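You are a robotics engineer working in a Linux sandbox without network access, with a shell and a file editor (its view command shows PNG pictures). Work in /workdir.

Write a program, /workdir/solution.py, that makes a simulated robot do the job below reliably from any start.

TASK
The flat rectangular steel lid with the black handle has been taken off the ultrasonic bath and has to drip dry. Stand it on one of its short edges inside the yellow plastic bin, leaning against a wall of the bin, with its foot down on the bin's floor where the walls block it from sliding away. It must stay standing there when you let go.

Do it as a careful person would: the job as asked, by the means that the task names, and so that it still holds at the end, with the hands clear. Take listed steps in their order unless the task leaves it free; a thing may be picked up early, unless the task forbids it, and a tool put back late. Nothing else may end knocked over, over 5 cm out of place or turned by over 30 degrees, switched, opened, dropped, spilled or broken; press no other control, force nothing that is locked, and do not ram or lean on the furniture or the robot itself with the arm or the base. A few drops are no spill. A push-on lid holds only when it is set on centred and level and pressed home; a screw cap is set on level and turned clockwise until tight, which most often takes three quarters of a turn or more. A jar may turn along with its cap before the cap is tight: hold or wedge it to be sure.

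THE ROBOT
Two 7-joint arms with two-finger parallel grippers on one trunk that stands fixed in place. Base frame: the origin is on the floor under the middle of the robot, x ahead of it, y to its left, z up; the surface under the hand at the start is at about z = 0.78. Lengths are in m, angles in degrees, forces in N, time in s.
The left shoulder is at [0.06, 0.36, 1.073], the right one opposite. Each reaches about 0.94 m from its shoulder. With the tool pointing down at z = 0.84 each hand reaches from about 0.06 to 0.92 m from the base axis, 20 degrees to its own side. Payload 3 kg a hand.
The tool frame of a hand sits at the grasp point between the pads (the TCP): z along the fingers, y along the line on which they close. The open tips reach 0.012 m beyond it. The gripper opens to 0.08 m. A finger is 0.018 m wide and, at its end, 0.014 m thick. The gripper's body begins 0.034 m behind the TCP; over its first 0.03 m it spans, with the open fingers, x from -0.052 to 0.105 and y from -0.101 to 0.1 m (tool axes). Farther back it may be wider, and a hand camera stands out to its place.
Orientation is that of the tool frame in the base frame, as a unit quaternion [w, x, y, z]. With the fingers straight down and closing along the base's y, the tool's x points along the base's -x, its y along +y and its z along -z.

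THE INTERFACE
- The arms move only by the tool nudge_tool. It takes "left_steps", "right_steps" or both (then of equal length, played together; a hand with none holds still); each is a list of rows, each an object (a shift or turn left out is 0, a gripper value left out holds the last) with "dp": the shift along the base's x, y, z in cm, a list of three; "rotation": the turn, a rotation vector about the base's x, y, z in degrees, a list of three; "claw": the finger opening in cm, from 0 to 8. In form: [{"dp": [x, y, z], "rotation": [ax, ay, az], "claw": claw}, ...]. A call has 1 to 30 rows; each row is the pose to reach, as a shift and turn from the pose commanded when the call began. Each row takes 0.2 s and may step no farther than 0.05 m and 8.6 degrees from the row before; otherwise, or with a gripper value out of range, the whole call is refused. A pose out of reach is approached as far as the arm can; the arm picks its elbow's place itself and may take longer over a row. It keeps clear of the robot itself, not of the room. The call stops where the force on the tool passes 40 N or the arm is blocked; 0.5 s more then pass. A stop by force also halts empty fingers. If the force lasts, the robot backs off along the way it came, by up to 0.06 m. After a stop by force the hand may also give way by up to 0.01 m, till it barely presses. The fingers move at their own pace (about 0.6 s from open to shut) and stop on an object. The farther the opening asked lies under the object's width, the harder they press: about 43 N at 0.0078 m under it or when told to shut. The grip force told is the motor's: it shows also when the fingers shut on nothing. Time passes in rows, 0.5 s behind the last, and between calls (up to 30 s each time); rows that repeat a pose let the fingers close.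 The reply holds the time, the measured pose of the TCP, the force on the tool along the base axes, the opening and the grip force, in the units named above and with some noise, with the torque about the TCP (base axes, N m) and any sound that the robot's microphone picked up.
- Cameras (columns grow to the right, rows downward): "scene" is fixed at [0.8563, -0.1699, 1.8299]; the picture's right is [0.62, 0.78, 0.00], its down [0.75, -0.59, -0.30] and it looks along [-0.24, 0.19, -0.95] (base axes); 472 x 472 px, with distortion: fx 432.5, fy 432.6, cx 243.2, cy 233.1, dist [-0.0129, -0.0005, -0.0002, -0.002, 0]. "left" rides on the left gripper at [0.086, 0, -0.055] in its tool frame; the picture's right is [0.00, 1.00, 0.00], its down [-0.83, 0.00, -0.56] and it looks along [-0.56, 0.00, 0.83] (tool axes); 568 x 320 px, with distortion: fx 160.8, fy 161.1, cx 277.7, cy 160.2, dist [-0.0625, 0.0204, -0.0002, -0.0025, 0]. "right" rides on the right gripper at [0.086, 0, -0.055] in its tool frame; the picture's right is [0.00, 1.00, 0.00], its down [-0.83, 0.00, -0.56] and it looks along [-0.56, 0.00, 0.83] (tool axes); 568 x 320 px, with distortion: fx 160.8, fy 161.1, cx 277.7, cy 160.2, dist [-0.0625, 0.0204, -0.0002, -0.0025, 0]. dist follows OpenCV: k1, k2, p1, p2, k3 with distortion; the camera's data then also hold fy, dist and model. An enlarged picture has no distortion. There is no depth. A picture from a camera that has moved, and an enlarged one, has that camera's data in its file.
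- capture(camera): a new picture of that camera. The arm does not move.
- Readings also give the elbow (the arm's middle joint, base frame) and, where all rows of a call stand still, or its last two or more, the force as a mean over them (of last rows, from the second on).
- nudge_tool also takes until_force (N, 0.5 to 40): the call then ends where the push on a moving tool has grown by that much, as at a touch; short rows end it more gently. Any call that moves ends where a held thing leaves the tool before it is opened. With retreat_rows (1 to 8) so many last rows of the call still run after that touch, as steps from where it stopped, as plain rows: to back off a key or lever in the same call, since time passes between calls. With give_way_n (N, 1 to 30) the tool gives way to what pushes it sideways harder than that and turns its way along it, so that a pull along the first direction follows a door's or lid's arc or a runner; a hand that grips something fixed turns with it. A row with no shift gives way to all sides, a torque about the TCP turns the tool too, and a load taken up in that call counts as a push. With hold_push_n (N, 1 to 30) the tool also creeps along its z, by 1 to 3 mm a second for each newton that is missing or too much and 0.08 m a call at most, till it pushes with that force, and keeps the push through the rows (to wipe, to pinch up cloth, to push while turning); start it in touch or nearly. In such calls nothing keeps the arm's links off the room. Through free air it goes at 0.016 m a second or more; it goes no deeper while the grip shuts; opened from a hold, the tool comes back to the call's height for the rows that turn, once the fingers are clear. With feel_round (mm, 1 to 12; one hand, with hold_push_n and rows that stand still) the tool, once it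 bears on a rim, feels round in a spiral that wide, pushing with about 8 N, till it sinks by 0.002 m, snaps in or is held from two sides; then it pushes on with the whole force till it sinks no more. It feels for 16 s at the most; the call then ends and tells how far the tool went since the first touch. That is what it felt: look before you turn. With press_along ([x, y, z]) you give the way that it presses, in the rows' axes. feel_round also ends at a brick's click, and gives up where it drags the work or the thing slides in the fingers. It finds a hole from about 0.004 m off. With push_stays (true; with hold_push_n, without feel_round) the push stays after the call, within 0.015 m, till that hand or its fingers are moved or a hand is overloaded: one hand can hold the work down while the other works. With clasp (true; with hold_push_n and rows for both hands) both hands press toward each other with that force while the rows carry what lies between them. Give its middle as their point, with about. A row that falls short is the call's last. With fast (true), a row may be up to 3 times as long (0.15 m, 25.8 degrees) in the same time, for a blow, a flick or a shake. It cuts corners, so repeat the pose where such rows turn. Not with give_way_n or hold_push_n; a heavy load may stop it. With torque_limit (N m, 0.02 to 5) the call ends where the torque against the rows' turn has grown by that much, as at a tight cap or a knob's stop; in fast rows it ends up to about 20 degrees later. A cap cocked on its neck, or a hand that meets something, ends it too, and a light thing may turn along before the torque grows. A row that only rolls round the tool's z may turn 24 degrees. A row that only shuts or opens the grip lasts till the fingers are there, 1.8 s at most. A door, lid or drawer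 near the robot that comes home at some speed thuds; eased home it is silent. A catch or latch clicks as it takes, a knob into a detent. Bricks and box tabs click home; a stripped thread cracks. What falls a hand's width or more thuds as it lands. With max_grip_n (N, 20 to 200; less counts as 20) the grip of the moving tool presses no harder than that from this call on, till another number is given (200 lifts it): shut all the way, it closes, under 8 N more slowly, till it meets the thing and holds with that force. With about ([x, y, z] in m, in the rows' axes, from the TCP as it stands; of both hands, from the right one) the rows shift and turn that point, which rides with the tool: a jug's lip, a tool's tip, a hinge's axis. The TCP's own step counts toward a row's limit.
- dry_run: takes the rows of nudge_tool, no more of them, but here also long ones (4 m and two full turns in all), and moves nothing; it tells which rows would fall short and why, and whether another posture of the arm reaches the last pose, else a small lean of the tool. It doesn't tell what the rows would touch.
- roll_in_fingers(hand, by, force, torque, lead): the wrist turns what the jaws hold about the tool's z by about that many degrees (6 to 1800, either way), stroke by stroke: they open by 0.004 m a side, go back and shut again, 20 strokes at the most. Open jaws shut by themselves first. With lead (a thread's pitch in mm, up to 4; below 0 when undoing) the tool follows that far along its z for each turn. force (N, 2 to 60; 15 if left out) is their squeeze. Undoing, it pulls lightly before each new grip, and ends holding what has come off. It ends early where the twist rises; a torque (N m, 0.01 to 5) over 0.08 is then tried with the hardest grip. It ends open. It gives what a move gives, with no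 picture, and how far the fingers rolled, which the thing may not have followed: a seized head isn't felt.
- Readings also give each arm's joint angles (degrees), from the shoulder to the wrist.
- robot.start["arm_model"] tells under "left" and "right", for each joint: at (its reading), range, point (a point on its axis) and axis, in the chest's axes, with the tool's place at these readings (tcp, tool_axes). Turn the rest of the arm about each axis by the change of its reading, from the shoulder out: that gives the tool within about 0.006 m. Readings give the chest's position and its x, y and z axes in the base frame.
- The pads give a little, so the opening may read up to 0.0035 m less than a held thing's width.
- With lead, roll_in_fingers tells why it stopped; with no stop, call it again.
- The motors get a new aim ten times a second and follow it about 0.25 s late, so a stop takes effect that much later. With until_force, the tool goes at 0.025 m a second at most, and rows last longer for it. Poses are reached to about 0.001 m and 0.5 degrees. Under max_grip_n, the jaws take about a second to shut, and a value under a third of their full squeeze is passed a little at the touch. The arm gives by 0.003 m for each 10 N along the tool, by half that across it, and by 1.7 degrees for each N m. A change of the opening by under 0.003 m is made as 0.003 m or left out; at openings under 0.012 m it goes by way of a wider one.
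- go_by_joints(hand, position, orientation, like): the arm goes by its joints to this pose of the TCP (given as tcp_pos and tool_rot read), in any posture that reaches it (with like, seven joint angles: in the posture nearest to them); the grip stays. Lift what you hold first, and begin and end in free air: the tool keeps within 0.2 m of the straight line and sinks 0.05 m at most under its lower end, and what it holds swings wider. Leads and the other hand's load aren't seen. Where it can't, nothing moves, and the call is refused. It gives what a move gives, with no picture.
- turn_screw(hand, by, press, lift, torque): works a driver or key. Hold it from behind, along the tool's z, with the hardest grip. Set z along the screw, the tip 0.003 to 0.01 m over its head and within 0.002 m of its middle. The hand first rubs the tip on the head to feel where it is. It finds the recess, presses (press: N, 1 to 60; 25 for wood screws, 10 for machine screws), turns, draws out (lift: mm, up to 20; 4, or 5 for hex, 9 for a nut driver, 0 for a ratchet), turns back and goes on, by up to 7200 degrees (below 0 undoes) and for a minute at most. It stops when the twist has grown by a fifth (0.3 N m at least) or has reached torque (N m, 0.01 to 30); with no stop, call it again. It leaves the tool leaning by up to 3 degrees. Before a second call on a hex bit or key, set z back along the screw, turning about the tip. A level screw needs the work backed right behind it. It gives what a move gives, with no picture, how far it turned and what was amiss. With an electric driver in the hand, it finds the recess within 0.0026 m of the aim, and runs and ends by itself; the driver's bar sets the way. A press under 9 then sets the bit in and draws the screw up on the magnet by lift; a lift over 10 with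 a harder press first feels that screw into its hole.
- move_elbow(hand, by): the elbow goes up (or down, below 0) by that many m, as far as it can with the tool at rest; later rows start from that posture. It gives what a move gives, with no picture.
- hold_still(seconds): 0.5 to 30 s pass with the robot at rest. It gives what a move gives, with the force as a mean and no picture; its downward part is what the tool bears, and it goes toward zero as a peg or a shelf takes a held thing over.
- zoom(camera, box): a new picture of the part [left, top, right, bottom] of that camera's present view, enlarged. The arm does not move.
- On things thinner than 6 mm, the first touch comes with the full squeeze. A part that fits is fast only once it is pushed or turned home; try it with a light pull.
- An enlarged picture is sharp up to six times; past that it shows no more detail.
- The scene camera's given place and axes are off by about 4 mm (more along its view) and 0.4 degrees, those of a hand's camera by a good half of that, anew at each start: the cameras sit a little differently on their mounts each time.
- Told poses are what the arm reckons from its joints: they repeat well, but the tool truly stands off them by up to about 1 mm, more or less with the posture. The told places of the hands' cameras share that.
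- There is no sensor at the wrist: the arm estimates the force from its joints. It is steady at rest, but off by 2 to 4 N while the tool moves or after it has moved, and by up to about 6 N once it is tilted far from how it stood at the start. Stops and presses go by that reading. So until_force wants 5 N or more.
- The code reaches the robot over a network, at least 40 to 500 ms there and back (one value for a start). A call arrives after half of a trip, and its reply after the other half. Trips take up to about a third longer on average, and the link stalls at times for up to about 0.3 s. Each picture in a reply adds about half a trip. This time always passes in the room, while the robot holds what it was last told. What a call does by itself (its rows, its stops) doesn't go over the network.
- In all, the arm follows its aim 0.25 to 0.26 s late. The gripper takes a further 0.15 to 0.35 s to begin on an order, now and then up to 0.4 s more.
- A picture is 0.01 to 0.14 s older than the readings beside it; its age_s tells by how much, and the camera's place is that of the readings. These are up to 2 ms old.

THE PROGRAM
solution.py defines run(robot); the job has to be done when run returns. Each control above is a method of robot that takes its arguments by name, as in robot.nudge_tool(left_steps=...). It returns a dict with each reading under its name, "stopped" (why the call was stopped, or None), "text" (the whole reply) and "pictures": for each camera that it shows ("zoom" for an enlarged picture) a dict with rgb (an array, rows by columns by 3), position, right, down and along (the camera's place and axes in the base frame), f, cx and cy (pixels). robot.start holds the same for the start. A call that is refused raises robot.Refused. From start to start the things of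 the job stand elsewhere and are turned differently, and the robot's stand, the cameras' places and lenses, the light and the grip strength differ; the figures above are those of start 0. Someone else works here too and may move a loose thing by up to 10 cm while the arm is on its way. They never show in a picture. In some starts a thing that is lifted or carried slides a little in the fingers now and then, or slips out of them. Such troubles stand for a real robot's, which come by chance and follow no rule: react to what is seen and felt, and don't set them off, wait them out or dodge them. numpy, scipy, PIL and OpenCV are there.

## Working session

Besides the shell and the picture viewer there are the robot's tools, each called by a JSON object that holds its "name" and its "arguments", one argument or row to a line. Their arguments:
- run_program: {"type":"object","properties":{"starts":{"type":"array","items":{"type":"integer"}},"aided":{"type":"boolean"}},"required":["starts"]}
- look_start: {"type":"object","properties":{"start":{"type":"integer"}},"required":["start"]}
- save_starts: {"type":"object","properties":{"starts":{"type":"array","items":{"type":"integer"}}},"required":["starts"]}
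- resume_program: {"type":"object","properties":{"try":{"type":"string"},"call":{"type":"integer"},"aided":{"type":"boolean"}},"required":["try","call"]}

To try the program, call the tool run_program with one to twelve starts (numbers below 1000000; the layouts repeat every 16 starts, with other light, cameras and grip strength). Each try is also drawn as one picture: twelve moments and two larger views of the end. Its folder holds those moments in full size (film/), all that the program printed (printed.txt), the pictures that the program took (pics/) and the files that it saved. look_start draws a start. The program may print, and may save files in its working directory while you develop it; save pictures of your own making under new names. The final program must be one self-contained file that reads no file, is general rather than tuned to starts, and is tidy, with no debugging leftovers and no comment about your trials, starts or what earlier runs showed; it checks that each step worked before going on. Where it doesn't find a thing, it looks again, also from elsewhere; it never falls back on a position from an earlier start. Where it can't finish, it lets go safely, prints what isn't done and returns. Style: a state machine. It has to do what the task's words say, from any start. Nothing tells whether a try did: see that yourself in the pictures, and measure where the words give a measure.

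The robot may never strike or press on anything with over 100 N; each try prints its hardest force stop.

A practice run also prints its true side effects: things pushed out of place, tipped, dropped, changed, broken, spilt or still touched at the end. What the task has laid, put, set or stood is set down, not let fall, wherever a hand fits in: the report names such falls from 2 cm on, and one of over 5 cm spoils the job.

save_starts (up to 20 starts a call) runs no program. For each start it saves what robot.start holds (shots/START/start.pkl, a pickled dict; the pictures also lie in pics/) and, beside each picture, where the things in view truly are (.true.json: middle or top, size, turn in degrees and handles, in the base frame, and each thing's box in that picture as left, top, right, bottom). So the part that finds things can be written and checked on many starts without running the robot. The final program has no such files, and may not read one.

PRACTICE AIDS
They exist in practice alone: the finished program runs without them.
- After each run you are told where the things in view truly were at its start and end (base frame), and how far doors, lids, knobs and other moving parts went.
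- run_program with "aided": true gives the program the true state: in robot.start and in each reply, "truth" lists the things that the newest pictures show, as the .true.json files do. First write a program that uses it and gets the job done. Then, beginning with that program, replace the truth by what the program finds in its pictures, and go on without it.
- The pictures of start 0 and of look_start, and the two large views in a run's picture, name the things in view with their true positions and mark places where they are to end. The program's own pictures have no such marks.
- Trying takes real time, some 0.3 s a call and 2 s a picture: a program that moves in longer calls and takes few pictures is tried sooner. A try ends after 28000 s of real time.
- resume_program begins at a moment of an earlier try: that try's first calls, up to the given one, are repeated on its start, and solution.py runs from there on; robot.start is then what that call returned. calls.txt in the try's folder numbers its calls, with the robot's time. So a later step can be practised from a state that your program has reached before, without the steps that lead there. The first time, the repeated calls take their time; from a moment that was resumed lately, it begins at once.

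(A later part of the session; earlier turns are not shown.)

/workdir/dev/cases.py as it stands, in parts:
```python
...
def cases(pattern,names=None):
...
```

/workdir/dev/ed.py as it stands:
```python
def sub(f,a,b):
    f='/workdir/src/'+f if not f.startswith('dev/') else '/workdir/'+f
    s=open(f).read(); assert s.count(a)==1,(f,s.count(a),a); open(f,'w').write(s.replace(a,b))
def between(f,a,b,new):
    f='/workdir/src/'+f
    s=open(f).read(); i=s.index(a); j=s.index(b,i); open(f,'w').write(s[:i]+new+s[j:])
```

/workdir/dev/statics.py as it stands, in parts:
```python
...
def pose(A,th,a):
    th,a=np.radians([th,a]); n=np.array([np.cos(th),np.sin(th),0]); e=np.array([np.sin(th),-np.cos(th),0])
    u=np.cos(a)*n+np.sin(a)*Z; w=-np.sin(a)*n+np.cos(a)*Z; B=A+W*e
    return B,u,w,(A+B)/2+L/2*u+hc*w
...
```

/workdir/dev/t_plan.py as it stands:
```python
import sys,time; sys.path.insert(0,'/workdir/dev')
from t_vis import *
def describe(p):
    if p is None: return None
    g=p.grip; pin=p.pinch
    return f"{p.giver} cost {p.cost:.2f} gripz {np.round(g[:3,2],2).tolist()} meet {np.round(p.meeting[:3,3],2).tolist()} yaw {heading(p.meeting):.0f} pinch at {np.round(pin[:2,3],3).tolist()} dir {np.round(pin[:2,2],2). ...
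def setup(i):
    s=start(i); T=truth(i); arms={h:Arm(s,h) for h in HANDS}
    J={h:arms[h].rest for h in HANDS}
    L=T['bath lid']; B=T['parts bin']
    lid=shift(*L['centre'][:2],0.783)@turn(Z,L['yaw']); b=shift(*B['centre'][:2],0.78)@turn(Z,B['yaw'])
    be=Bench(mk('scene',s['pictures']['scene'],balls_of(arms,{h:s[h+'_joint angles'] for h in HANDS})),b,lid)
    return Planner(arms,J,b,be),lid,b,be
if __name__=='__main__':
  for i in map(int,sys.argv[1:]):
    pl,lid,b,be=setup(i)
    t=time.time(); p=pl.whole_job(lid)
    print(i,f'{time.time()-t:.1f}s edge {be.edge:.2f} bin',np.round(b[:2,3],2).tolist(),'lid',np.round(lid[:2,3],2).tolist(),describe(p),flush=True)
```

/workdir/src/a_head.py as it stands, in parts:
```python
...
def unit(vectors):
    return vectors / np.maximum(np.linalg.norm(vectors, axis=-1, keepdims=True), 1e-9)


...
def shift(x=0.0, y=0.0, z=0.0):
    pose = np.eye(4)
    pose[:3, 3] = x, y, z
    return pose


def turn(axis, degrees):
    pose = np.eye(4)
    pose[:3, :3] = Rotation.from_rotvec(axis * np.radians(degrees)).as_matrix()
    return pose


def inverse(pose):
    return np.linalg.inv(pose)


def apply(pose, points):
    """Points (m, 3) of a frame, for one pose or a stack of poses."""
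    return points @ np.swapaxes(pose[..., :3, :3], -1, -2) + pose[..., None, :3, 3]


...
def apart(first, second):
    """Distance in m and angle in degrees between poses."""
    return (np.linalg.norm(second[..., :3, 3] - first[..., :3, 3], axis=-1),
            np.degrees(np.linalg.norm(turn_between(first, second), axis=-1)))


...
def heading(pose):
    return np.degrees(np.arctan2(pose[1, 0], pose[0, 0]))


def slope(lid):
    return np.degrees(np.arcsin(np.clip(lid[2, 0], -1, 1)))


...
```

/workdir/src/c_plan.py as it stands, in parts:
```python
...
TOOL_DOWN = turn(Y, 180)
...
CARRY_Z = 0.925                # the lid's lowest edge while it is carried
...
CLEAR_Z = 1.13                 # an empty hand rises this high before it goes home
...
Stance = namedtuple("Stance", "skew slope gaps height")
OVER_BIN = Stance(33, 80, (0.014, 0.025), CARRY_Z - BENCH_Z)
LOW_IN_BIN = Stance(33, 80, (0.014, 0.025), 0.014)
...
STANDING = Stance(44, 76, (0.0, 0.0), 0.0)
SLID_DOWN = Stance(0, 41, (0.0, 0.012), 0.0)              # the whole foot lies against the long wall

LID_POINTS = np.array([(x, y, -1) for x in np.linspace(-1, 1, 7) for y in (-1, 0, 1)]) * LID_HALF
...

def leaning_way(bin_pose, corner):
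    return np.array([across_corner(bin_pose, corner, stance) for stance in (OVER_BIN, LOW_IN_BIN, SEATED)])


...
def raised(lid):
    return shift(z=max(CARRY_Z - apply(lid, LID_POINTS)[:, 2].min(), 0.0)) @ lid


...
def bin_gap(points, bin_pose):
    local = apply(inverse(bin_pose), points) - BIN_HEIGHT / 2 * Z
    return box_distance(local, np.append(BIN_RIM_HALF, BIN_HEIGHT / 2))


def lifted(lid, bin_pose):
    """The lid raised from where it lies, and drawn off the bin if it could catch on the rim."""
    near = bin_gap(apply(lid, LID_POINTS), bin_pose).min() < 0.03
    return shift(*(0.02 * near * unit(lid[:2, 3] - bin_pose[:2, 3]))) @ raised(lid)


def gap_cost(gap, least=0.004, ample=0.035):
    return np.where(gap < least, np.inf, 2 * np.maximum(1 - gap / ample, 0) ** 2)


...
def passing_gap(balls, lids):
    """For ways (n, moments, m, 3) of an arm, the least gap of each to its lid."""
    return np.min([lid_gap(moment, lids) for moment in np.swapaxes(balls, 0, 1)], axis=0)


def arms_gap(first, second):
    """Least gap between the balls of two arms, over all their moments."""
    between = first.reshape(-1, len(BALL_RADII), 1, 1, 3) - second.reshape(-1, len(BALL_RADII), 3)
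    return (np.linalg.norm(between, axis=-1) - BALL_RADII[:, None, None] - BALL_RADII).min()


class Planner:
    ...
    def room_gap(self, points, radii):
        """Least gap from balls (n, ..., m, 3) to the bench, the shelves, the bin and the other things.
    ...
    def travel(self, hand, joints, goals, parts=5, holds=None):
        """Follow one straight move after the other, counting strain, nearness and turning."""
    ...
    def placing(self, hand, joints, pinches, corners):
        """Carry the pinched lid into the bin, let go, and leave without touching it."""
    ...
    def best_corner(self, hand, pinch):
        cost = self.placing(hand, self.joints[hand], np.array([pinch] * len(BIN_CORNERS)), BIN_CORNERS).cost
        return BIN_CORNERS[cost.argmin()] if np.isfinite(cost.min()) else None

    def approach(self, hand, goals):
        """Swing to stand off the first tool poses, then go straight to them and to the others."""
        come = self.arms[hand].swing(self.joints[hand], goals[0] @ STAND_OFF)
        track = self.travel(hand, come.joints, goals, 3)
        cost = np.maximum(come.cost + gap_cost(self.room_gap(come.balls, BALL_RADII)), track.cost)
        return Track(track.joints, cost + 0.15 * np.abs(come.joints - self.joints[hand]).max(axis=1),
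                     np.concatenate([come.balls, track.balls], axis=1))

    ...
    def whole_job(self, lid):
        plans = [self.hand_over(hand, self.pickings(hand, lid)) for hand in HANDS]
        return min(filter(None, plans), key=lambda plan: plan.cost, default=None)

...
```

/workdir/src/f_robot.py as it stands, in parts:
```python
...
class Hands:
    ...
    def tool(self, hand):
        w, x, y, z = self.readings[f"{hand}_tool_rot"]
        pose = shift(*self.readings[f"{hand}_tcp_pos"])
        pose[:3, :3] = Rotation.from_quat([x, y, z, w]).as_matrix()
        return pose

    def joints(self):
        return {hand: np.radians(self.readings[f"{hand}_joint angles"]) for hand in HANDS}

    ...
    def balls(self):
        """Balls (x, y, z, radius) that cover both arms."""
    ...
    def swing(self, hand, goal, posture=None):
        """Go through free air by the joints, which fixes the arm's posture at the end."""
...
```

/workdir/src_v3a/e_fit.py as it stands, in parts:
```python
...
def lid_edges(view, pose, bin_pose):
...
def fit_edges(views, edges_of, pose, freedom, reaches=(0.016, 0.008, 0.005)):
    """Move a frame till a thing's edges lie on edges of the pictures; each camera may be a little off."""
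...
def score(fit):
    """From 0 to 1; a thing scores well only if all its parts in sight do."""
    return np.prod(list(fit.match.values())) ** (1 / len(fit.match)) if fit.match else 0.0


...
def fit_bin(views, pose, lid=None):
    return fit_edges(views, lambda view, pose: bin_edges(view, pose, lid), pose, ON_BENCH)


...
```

View /workdir/pics/z.png

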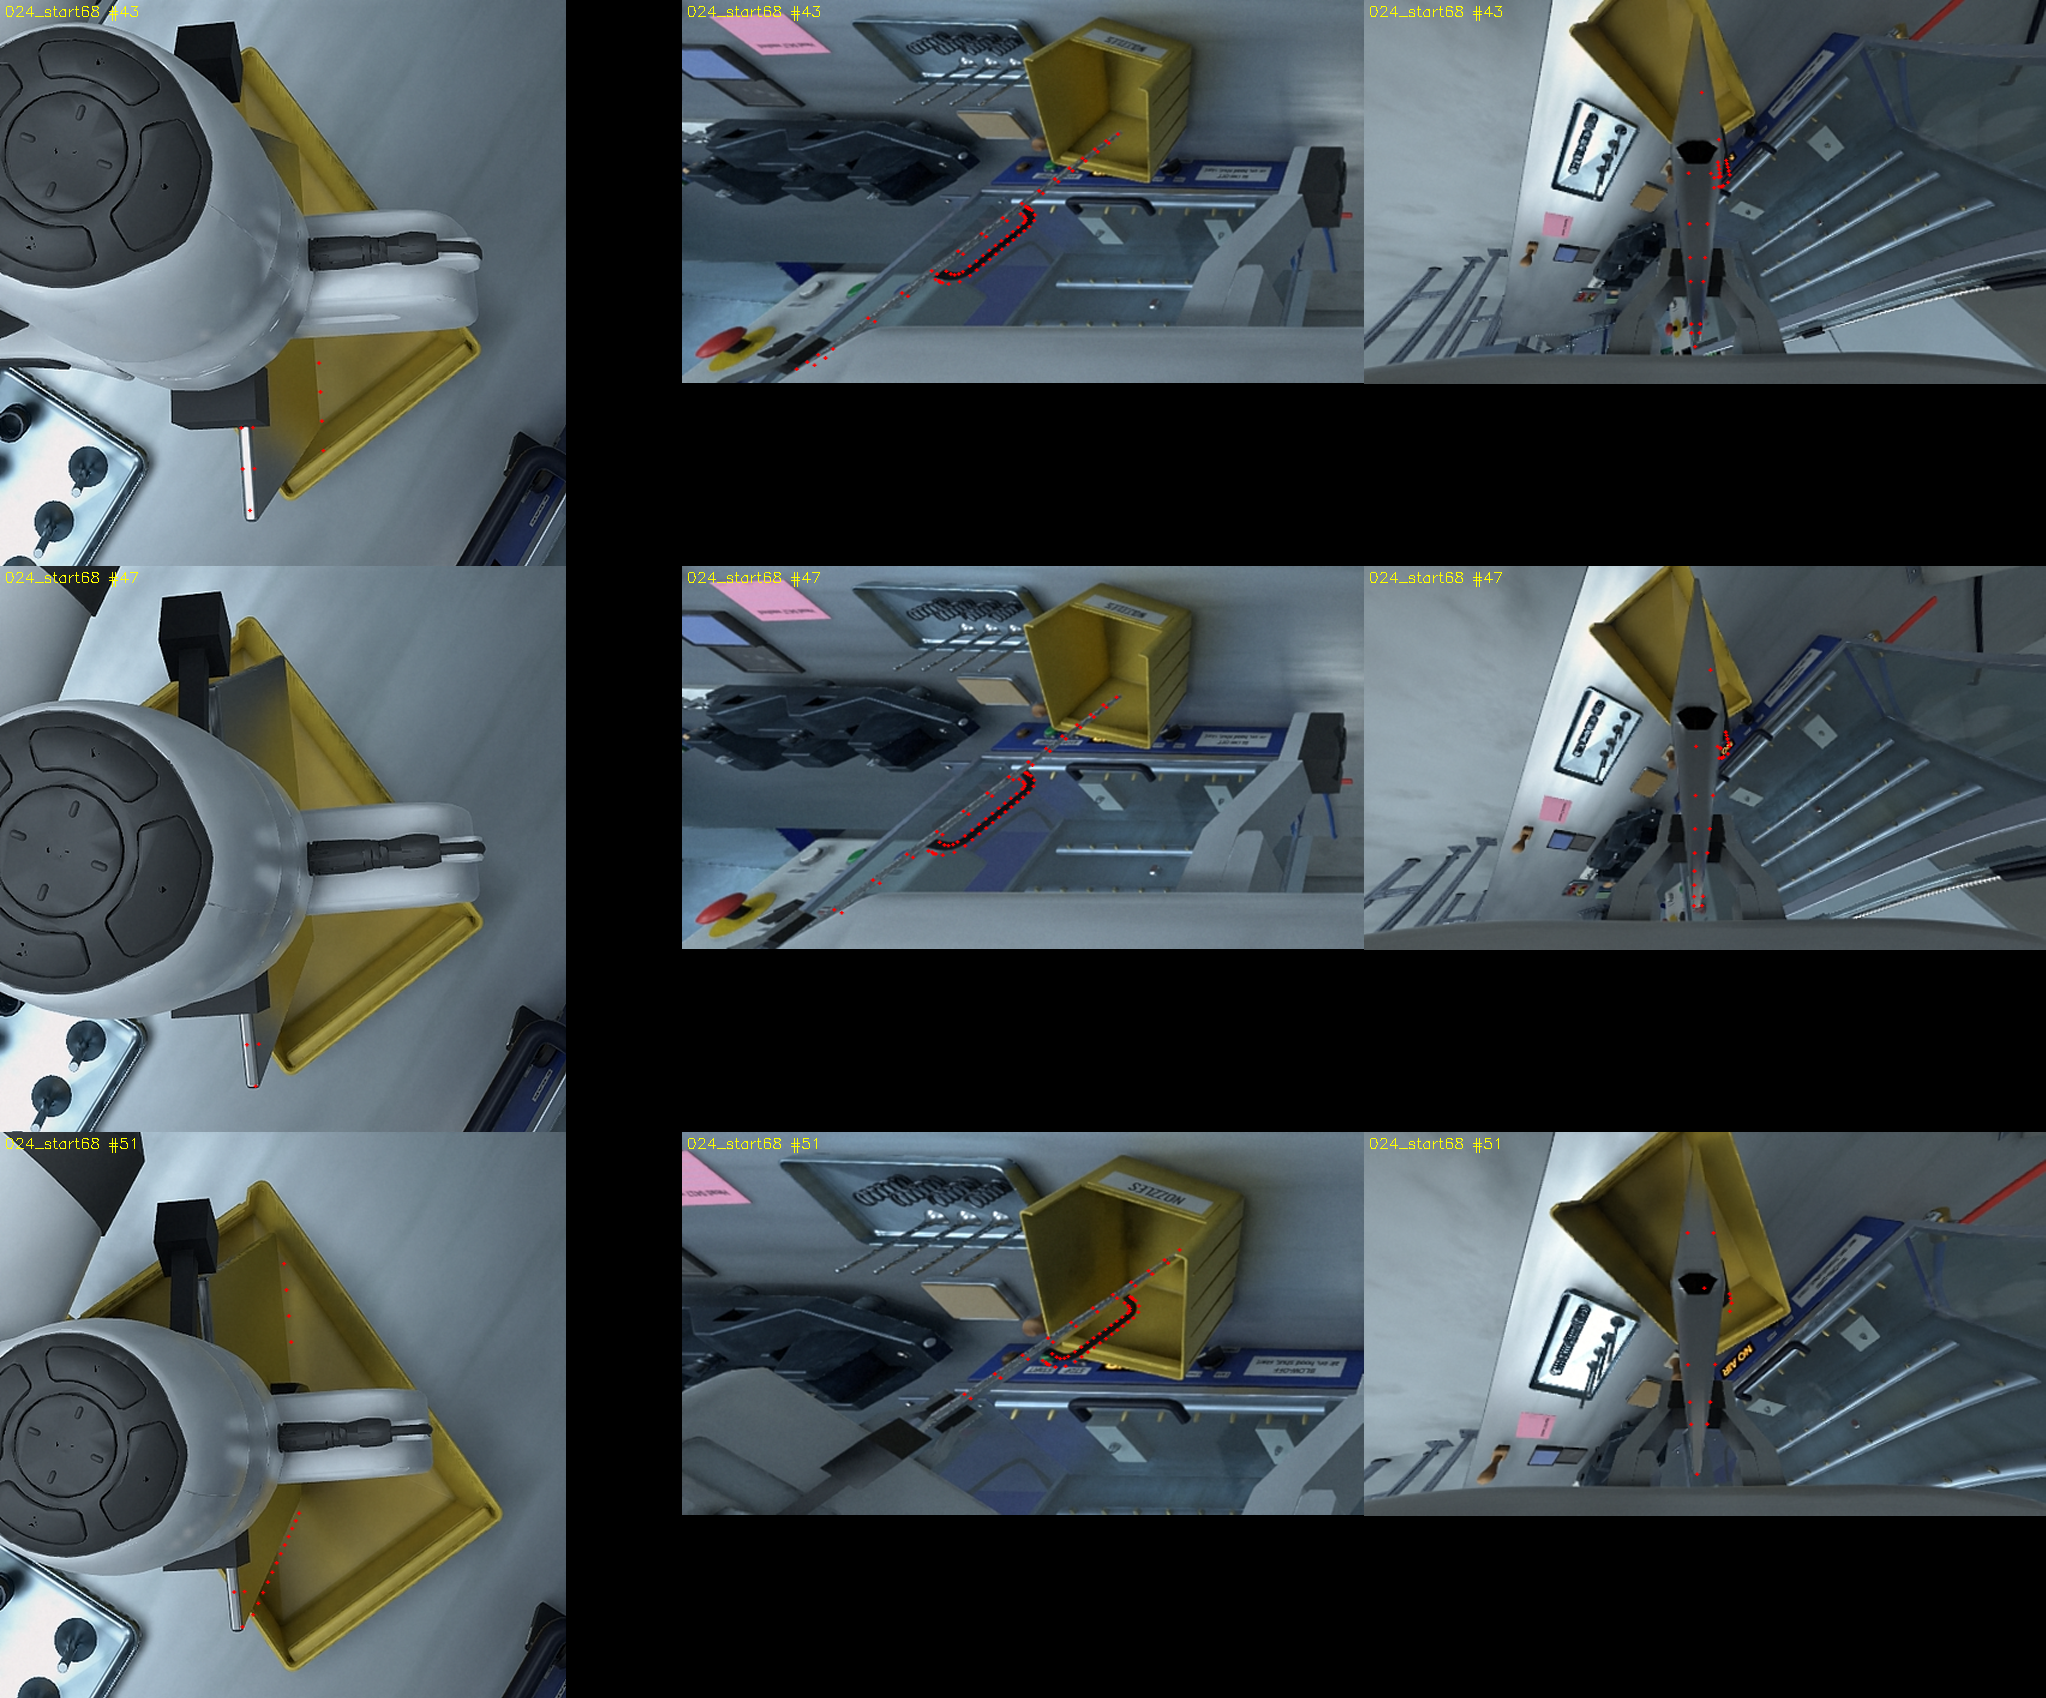

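```bash
cd /workdir && ls -d runs/*/ | sed 's/_start.*//' | uniq -c | tr '\n' ' '; echo; grep -H "fit_held_lid" runs/0*/out.txt | python -c "
import sys,re
n=0
for l in sys.stdin:
    m=re.search(r'slid \[([^\]]*)\] \[([^\]]*)\]',l)
    if not m: continue
    n+=1
    a=[abs(float(x)) for x in m[1].split()]; b=[abs(float(x)) for x in m[2].split()]
    if max(a)>9 or max(b)>2.5: print(re.sub(r' +',' ',l.strip()).replace('runs/','').replace('/out.txt:','').replace('fit_held_lid','')[:190])
print(n)
"
```

```text
      1 runs/002       1 runs/003       1 runs/004       1 runs/005       1 runs/006       1 runs/007       1 runs/008       1 runs/009       8 runs/010       8 runs/011       2 runs/012      12 runs/013       6 runs/014       5 runs/015       6 runs/016      10 runs/017       4 runs/018      12 runs/019      12 runs/020      12 runs/021       4 runs/022       4 runs/023       8 runs/024       1 runs/025       1 runs/026 
011_start26 #25  slr 0.79 0.81/0.70/0.88 [0.755, 0.121, 0.982] hd -102 sl 39.8 slid [12.8 0.8 3.6] [ -1.8 -10. 0.6] ERR [ 0.8 -4.1 -2.1] -0.1
011_start28 #40  slr 0.57 0.45/0.61/0.66 [0.695, 0.28, 0.987] hd -178 sl 26.7 slid [1.2 0.2 6.3] [ 0.4 -3.2 -2.2] ERR [-2.7 0.4 -1.7] 2.2
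011_start28 #47  slr 0.56 0.50/0.53/0.69 [0.694, 0.28, 0.986] hd -179 sl 26.2 slid [0.3 0.6 7.1] [-0.2 -3.7 -0.8] ERR [-2. 0.9 -3.2] 0.8
011_start28 #54  slr 0.55 0.46/0.53/0.68 [0.692, 0.281, 0.987] hd -179 sl 26.4 slid [2.8 0.3 6.6] [-0.2 -3.5 -1.1] ERR [-4.3 0.2 -1.8] 1.1
013_start37 #48  slr 0.79 0.83/0.68/0.87 [0.705, 0.232, 0.985] hd 160 sl 23.1 slid [-0.4 1.2 7.6] [ 0.1 -6.7 0. ] ERR [-0.4 1.9 -4.3] -0.2
014_start0 #25  slr 0.83 0.79/0.80/0.91 [0.772, 0.094, 0.987] hd -100 sl 21.2 slid [3.6 0.1 4.5] [2. 8.9 0.4] ERR [ 0.1 2.7 -0.7] -0.3
014_start3 #25  slr 0.82 0.83/0.74/0.90 [0.706, 0.159, 0.99] hd -141 sl 26.6 slid [0.5 0. 1.8] [-2.2 3.5 -0.2] ERR [1.6 1.4 1.5] -0.6
015_start8 #109  slr 0.81 0.80/0.70/0.94 [0.708, 0.097, 0.989] hd -120 sl 31.2 slid [ 9.6 -1. 0.4] [-2.3 -1.3 -0.2] ERR [ 0.8 2.2 -2.5] 0.5
017_start57 #24  slr 0.83 0.86/0.89/0.75 [0.714, 0.157, 0.986] hd -140 sl 24.2 slid [-2.2 -0.4 5.5] [-0.1 -5.7 -0.1] ERR [ 0.8 -0.2 -0.8] -0.2
017_start58 #57  slr 0.85 0.86/0.90/0.80 [0.756, 0.211, 0.991] hd -140 sl 26.8 slid [0.9 0.2 1.1] [-1.6 -3.1 0.5] ERR [-0.9 -1. 0.5] -0.2
017_start59 #48  slr 0.82 0.83/0.75/0.89 [0.75, 0.152, 0.988] hd -119 sl 27.6 slid [-2.1 0.3 5.8] [ 0.6 2.6 -0.2] ERR [-1.5 -2.8 -1. ] -0.2
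018_start3 #25  slr 0.79 0.74/0.74/0.91 [0.705, 0.21, 0.991] hd -159 sl 27.5 slid [ 0.7 -0.2 1.8] [-0. 2.9 -0.1] ERR [1. 0.9 1.4] -0.3
022_start13 #24  slr 0.85 0.85/0.85/0.85 [0.81, 0.16, 0.99] hd -100 sl 28.0 slid [-5.1 0.6 -0.1] [-3.7 -1.7 0.2] ERR [-0.8 -1.1 -1.4] 0.1
023_start13 #47  slr 0.81 0.78/0.78/0.88 [0.755, 0.104, 0.984] hd -81 sl 28.3 slid [-7.5 0.1 5.8] [-3.9 -1.4 0.5] ERR [-0.5 -1.1 -1.4] -0.6
024_start68 #43  slr 0.82 0.74/0.92/0.80 [0.821, -0.13, 1.053] hd 180 sl 77.2 slid [-0.6 0.1 7.6] [ 0.2 -7.6 0.7] ERR [ 10.8 -13.6 -4.4] -38.1
024_start68 #51  slr 0.80 0.77/0.78/0.84 [0.796, -0.103, 0.933] hd -106 sl 76.9 slid [-0.1 -1. -4.6] [-0.4 8.1 -0.4] ERR [ 2.5 -4.1 -0.5] -2.8
437
```

```bash
cd /workdir && cat > dev/t_held.py <<'EOF'
import sys; sys.path.insert(0,'/workdir/dev')
from cases import *
for pat in sys.argv[1:]:
  for c in cases(pat,['fit_held_lid']):
    T=c['T'].get('bath lid')
    if not T: continue
    V=c['V'](); tool,hold,b=c['args']; lid=inverse(hold)
    f=lambda slip: fit_edges(V,lambda v,p:lid_edges(v,p@lid,b),tool@slip,IN_FINGERS)
    u=f(np.eye(4)); s=max(map(f,SMALL_SLIPS),key=score)
    def e(r): return 1000*np.linalg.norm(apply(r.pose@lid,np.array([[0,0,.0125]]))[0]-T['centre'])
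    d=apart(u.pose@lid,s.pose@lid)
    print(c['run'],c['n'],f'sl {slope(u.pose@lid):.0f} u {score(u):.2f} {e(u):.1f} s {score(s):.2f} {e(s):.1f} d {1000*d[0]:.1f} {d[1]:.1f}',flush=True)
EOF
(python dev/t_held.py '01[4-6]*' '023*' > /tmp/h1.txt &  python dev/t_held.py '01[78]*' '022*' '024*' > /tmp/h2.txt; wait); cat /tmp/h1.txt /tmp/h2.txt | wc -l; cat /tmp/h1.txt /tmp/h2.txt | awk '($9-$6>0.02 && $12>2.5) || $7>6 || $6<0.7'
```

```text
282
015_start12 42 sl 38 u 0.82 6.1 s 0.83 6.8 d 0.7 0.1
015_start12 52 sl 38 u 0.84 8.3 s 0.84 7.6 d 0.8 0.2
016_start7 53 sl 46 u 0.86 8.0 s 0.86 8.2 d 0.4 0.3
016_start7 57 sl 43 u 0.83 8.7 s 0.84 8.8 d 0.3 0.0
023_start13 65 sl 79 u 0.76 5.7 s 0.79 1.7 d 5.9 0.2
023_start13 73 sl 80 u 0.69 5.3 s 0.72 5.7 d 0.4 0.1
023_start13 78 sl 76 u 0.75 7.1 s 0.77 6.7 d 1.4 0.1
023_start2 43 sl 80 u 0.80 1.4 s 0.84 7.0 d 7.8 0.6
023_start2 56 sl 76 u 0.81 2.5 s 0.85 2.7 d 2.6 0.1
023_start4 47 sl 80 u 0.69 1.5 s 0.78 1.8 d 2.0 0.2
017_start53 42 sl 38 u 0.90 7.0 s 0.90 6.9 d 0.1 0.0
017_start53 46 sl 38 u 0.90 6.8 s 0.91 6.7 d 0.1 0.1
017_start53 54 sl 43 u 0.87 6.5 s 0.88 6.7 d 0.2 0.1
017_start54 54 sl 45 u 0.84 3.9 s 0.87 2.1 d 4.3 1.2
017_start57 24 sl 25 u 0.72 3.9 s 0.83 1.2 d 3.4 1.8
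017_start60 25 sl 28 u 0.68 0.8 s 0.72 0.6 d 0.7 0.4
017_start60 42 sl 38 u 0.86 7.3 s 0.87 7.1 d 0.3 0.1
017_start60 46 sl 38 u 0.87 7.6 s 0.87 8.2 d 0.5 0.1
017_start60 54 sl 43 u 0.79 6.1 s 0.84 6.0 d 0.6 0.3
022_start11 42 sl 79 u 0.74 4.9 s 0.77 2.9 d 4.9 0.2
022_start11 46 sl 79 u 0.76 3.7 s 0.78 7.1 d 6.5 0.3
022_start13 41 sl 79 u 0.78 6.3 s 0.81 1.2 d 6.6 0.5
022_start13 45 sl 79 u 0.78 7.0 s 0.80 1.6 d 6.3 0.3
022_start13 49 sl 82 u 0.73 7.0 s 0.74 6.4 d 2.0 0.2
022_start2 42 sl 79 u 0.83 1.0 s 0.85 6.0 d 6.4 0.7
022_start4 46 sl 79 u 0.63 2.4 s 0.77 3.0 d 2.7 0.3
022_start4 61 sl 79 u 0.68 3.6 s 0.77 3.1 d 1.8 0.2
022_start4 65 sl 79 u 0.65 2.9 s 0.80 2.3 d 2.9 0.2
022_start4 69 sl 81 u 0.80 8.8 s 0.79 2.0 d 7.5 0.7
022_start4 80 sl 80 u 0.71 5.3 s 0.80 2.5 d 4.8 0.1
022_start4 84 sl 80 u 0.74 4.6 s 0.82 3.6 d 3.2 0.2
024_start66 43 sl 80 u 0.84 6.2 s 0.83 6.6 d 0.4 0.1
024_start66 56 sl 76 u 0.81 3.0 s 0.84 4.6 d 5.7 0.2
024_start67 56 sl 76 u 0.84 6.1 s 0.84 6.4 d 0.5 0.0
024_start68 43 sl 77 u 0.82 17.9 s 0.82 18.4 d 4.6 1.4
024_start68 47 sl 81 u 0.87 22.3 s 0.85 22.1 d 2.0 1.7
024_start68 51 sl 79 u 0.71 22.4 s 0.80 4.9 d 17.7 6.9
024_start68 56 sl 75 u 0.79 8.7 s 0.84 5.9 d 3.7 1.5
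024_start69 71 sl 80 u 0.79 9.0 s 0.81 8.7 d 0.8 2.6
024_start69 76 sl 75 u 0.83 8.6 s 0.84 9.6 d 1.0 0.1
024_start70 63 sl 79 u 0.69 3.7 s 0.77 4.9 d 1.5 0.3
024_start70 67 sl 80 u 0.67 3.8 s 0.71 7.9 d 6.6 0.2
024_start70 71 sl 80 u 0.61 7.7 s 0.67 7.4 d 6.8 0.6
024_start70 76 sl 77 u 0.66 7.5 s 0.70 4.6 d 4.3 0.3
024_start71 55 sl 76 u 0.78 6.2 s 0.78 6.3 d 0.1 0.1
```

```bash
cd /workdir && cat > dev/t_flip.py <<'EOF'
import sys; sys.path.insert(0,'/workdir/dev')
from cases import *
seen=set()
for pat in sys.argv[1:]:
  for c in cases(pat,['fit_bin']):
    T=c['T'].get('parts bin')
    if not T or (c['run'],c['n']) in seen: continue
    seen.add((c['run'],c['n']))
    V=c['V'](); lid=c['args'][1] if len(c['args'])>1 else None
    b=shift(*T['centre'][:2],0.78)@turn(Z,T['yaw'])
    r=[fit_bin(V,p,lid) for p in (b,b@END_FOR_END)]
    e=[1000*(inverse(b)@f.pose)[:2,3] for f in r]
    print(c['run'],c['n'],'Z' if c['zoom'] else 'W',f"{score(r[0]):.2f} {score(r[1]):.2f} {score(r[0])-score(r[1]):.3f}",*[f'{x:.1f}' for x in np.ravel(e)],flush=True)
EOF
(python dev/t_flip.py '013*' '023*' > /tmp/h1.txt &  python dev/t_flip.py '017*' '022*' '024*' > /tmp/h2.txt; wait); cat /tmp/h1.txt /tmp/h2.txt > /tmp/h.txt; python - <<'EOF'
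import numpy as np
R=[l.split() for l in open('/tmp/h.txt')]
for k in 'WZ':
    A=np.array([[float(x) for x in r[3:]] for r in R if r[2]==k])
    print(k,len(A),'margin pct',np.percentile(A[:,2],[0,5,10,25,50,75]).round(3),'wrong',(A[:,2]<0).mean().round(3),'err mean',A[:,3:].mean(0).round(1),'sd',A[:,3:].std(0).round(1),'max',abs(A[:,3:]).max(0))
runs={}
for r in R: runs.setdefault(r[0],[]).append(r[2]+r[5])
for k,v in runs.items():
    if min(float(x[1:]) for x in v)<0.01: print(k,*v)
EOF
```

```text
W 160 margin pct [-0.044 -0.     0.007  0.029  0.065  0.087] wrong 0.05 err mean [ 0.3 -0.2  0.4  1.5] sd [2.  2.2 1.9 2.3] max [ 4.6  5.4  4.5 12.2]
Z 196 margin pct [-0.058  0.007  0.026  0.05   0.08   0.109] wrong 0.041 err mean [ 0.1 -0.8  0.   2.4] sd [2.2 1.8 2.4 2.8] max [ 7.1  6.   7.3 11.3]
013_start39 W0.025 W0.025 W-0.004 Z0.028 Z0.029 Z0.024 Z0.028 Z0.023
023_start13 W0.029 W0.029 W0.037 W0.037 W-0.044 Z0.025 Z0.003 Z0.051 Z0.023 Z0.007
023_start2 W-0.016 W-0.016 W0.053 Z-0.032 Z-0.030 Z0.056 Z0.062 Z0.027
017_start53 W0.005 W0.005 W0.028 Z0.073 Z0.032 Z0.080 Z0.120 Z0.053
022_start13 W0.040 W0.040 W-0.003 Z0.033 Z0.041 Z0.048 Z0.037 Z-0.030 W0.007 W0.018 W0.020 W0.013 W0.020 W0.018 W0.015 W0.023 W0.037
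022_start2 W-0.016 W-0.016 W0.063 Z-0.039 Z-0.058 Z0.072 Z0.077 Z0.006
024_start64 W0.064 W0.064 W0.065 W0.065 W0.000 Z0.047 Z0.080 Z0.068 Z0.104 Z0.073
024_start66 W0.065 W0.065 W0.053 Z0.026 Z0.015 Z0.041 Z0.040 Z-0.011
024_start69 W0.007 W0.007 W0.005 W0.005 W0.029 Z0.088 Z0.081 Z0.079 Z0.102 Z0.039
024_start71 W0.016 W0.016 W0.010 Z-0.007 Z0.009 Z0.056 Z0.067 Z-0.036 W-0.031 W0.004
```

```bash
cd /workdir && cat > /tmp/e2.py <<'EOF'
import sys; sys.path.insert(0,'/workdir/dev')
from ed import *
between('c_plan.py','OVER_BIN = ','SLID_DOWN = ','''OVER_BIN = Stance(33, 82, (0.015, 0.025), CARRY_Z - BENCH_Z)
LOW_IN_BIN = Stance(33, 82, (0.015, 0.025), 0.014)
SEATED = Stance(47.5, 78.5, (-0.0015, -0.005), 0.009)     # the light bin yields, so that both walls come to touch
STANDING = Stance(46, 78, (0.0, 0.0), 0.0)
''')
sub('c_plan.py','''def leaning_way(bin_pose, corner):''','''def corner_faced(lid, bin_pose):
    return tuple(np.where((inverse(bin_pose) @ lid)[:2, 2] > 0, 1, -1))


def leaning_way(bin_pose, corner):''')
between('c_plan.py','def lifted','def gap_cost','''def lifted(lid, bin_pose):
    """The lid raised from where it lies, and drawn off the bin if it could catch on the rim from outside."""
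    beside = -0.02 < bin_gap(apply(lid, LID_POINTS), bin_pose).min() < 0.03
    return shift(*(0.02 * beside * unit(lid[:2, 3] - bin_pose[:2, 3]))) @ raised(lid)


''')
sub('c_plan.py','''    def approach(self, hand, goals):''','''    def viewpoint(self, holder, pinch, corner):
        """A pose from which the free hand's camera sees the face of the lid while it is set down, or None."""
        hand, lid = OTHER[holder], leaning_way(self.bin, corner)[0]
        working = self.placing(holder, self.joints[holder], pinch[None], [corner]).balls[0]
        tools = np.array([shift(*self.bin[:2, 3], CLEAR_Z) @ turn(Z, bearing) @ shift(-distance) @ turn(Y, -15) @ TOOL_DOWN
                          for bearing, distance in product(range(-90, 91, 10), (0.25, 0.32, 0.39))])
        way = self.arms[hand].swing(self.joints[hand], tools)
        gaps = np.minimum(passing_gap(way.balls, lid), [arms_gap(balls, working) for balls in way.balls])
        sight = tools[:, :2, 3] - lid[:2, 3]
        cost = (way.cost + gap_cost(gaps, 0.05, 0.10) + gap_cost(self.room_gap(way.balls, BALL_RADII), 0.015)
                + 3 * (1 - np.abs(unit(sight) @ lid[:2, 2])) ** 2 + 2 * np.linalg.norm(sight, axis=1))
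        return tools[cost.argmin()] if np.isfinite(cost.min()) else None

    def approach(self, hand, goals):''')
EOF
python /tmp/e2.py; cat > dev/t_view.py <<'EOF'
import sys,time; sys.path.insert(0,'/workdir/dev')
from t_plan import *
for i in map(int,sys.argv[1:]):
    pl,lid,b,be=setup(i); p=pl.whole_job(lid)
    if p is None: print(i,'no plan'); continue
    h=OTHER[p.giver]; J=dict(pl.joints)
    J[h]=pl.approach(h,[(p.meeting@p.pinch)[None]]).joints[0]; pl.joints=J
    c=pl.best_corner(h,p.pinch); over=leaning_way(b,c)[0]
    assert corner_faced(over,b)==c
    J[h]=pl.travel(h,J[h],[(over@p.pinch)[None]],8).joints[0]
    t=time.time(); v=pl.viewpoint(h,p.pinch,c); t=time.time()-t
    if v is None: print(i,'no view'); continue
    w=pl.arms[p.giver].swing(J[p.giver],v[None]); s=v[:2,3]-over[:2,3]; s0=pl.arms[p.giver].parked[:2,3]-over[:2,3]
    work=pl.placing(h,J[h],p.pinch[None],[c]).balls[0]
    print(i,f'{p.cost:.2f}',np.round(p.pinch[1,3],2),f'{t:.1f}s bin',np.round(b[:2,3],2).tolist(),f'lean {heading(over):.0f} view',np.round(v[:2,3],2).tolist(),f'facing {unit(s)@over[:2,2]:.2f} (rest {unit(s0)@over[:2,2]:.2f}) d {np.linalg.norm(s):.2f} arms {arms_gap(w.balls[0],work):.3f} room {pl.room_gap(w.balls,BALL_RADII)[0]:.3f} lid {passing_gap(w.balls,over)[0]:.2f}',np.degrees(w.joints[0]).round().astype(int).tolist(),flush=True)
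EOF
(python dev/t_view.py 0 1 2 3 4 5 6 7 > /tmp/a.txt & python dev/t_view.py 8 9 10 11 12 13 14 15 > /tmp/b.txt; wait); cat /tmp/a.txt /tmp/b.txt
```

```text
0 2.03 0.0 0.4s bin [0.74, -0.15] lean -96 view [0.7, 0.09] facing 0.96 (rest 0.85) d 0.25 arms 0.138 room 0.032 lid 0.22 [-10, 24, 36, 85, -2, 67, -56]
1 3.06 0.0 0.3s bin [0.85, -0.13] lean -102 view [0.77, 0.1] facing 0.86 (rest 0.67) d 0.25 arms 0.123 room 0.028 lid 0.20 [1, 35, 25, 66, -3, 72, -49]
2 5.03 0.06 0.3s bin [0.85, -0.1] lean 109 view [0.77, 0.14] facing -0.99 (rest -0.93) d 0.25 arms 0.090 room 0.024 lid 0.19 [-3, 32, 25, 70, -1, 71, -52]
3 4.89 -0.06 0.3s bin [0.82, -0.02] lean -73 view [0.61, 0.23] facing 0.90 (rest 0.90) d 0.33 arms 0.115 room 0.041 lid 0.28 [-55, -10, 62, 118, 23, 57, -53]
4 2.56 0.0 0.3s bin [0.81, -0.1] lean -144 view [0.44, 0.03] facing -0.54 (rest 0.04) d 0.39 arms 0.093 room 0.061 lid 0.27 [-17, -29, 53, 131, 24, 54, 3]
5 4.18 -0.06 0.2s bin [0.86, -0.02] lean -107 view [0.61, 0.28] facing 0.54 (rest 0.47) d 0.40 arms 0.115 room 0.037 lid 0.31 [-58, -12, 60, 119, 25, 59, -59]
6 4.38 0.0 0.3s bin [0.73, 0.05] lean -106 view [0.62, 0.35] facing 0.79 (rest 0.59) d 0.33 arms 0.156 room 0.032 lid 0.23 [-72, -5, 66, 114, 21, 66, -83]
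7 3.27 0.0 0.3s bin [0.8, -0.14] lean -121 view [0.76, 0.11] facing 0.74 (rest 0.46) d 0.26 arms 0.123 room 0.027 lid 0.19 [0, 34, 26, 67, -1, 74, -59]
8 3.85 0.0 0.4s bin [0.82, -0.11] lean 137 view [0.62, 0.13] facing -0.98 (rest -0.96) d 0.32 arms 0.089 room 0.043 lid 0.26 [-48, 2, 69, 113, 7, 54, -33]
9 2.06 0.0 0.3s bin [0.76, -0.16] lean -157 view [0.39, -0.03] facing -0.73 (rest -0.05) d 0.38 arms 0.069 room 0.067 lid 0.25 [-15, -33, 59, 130, 26, 57, 10]
10 3.60 0.0 0.3s bin [0.78, -0.17] lean -152 view [0.44, 0.03] facing -0.53 (rest 0.01) d 0.38 arms 0.091 room 0.060 lid 0.26 [-14, -29, 50, 132, 25, 54, -7]
11 4.55 -0.06 0.3s bin [0.92, -0.03] lean -99 view [0.8, 0.18] facing 0.79 (rest 0.55) d 0.25 arms 0.081 room 0.019 lid 0.19 [-2, 35, 20, 64, -1, 72, -46]
12 4.76 0.0 0.3s bin [0.76, 0.04] lean -85 view [0.63, 0.25] facing 0.89 (rest 0.81) d 0.26 arms 0.132 room 0.039 lid 0.21 [-63, -2, 70, 113, 17, 59, -61]
13 3.49 0.0 0.3s bin [0.83, -0.17] lean -137 view [0.78, 0.15] facing 0.54 (rest 0.18) d 0.33 arms 0.172 room 0.022 lid 0.24 [-1, 36, 22, 63, 1, 76, -63]
14 2.54 0.0 0.3s bin [0.81, -0.07] lean 176 view [0.53, 0.09] facing -0.90 (rest -0.65) d 0.31 arms 0.114 room 0.052 lid 0.23 [-26, -17, 52, 125, 18, 51, -13]
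15 4.70 0.06 0.3s bin [0.88, -0.02] lean 132 view [0.64, 0.19] facing -0.98 (rest -0.99) d 0.32 arms 0.135 room 0.042 lid 0.26 [-58, 0, 73, 114, 8, 53, -29]
```

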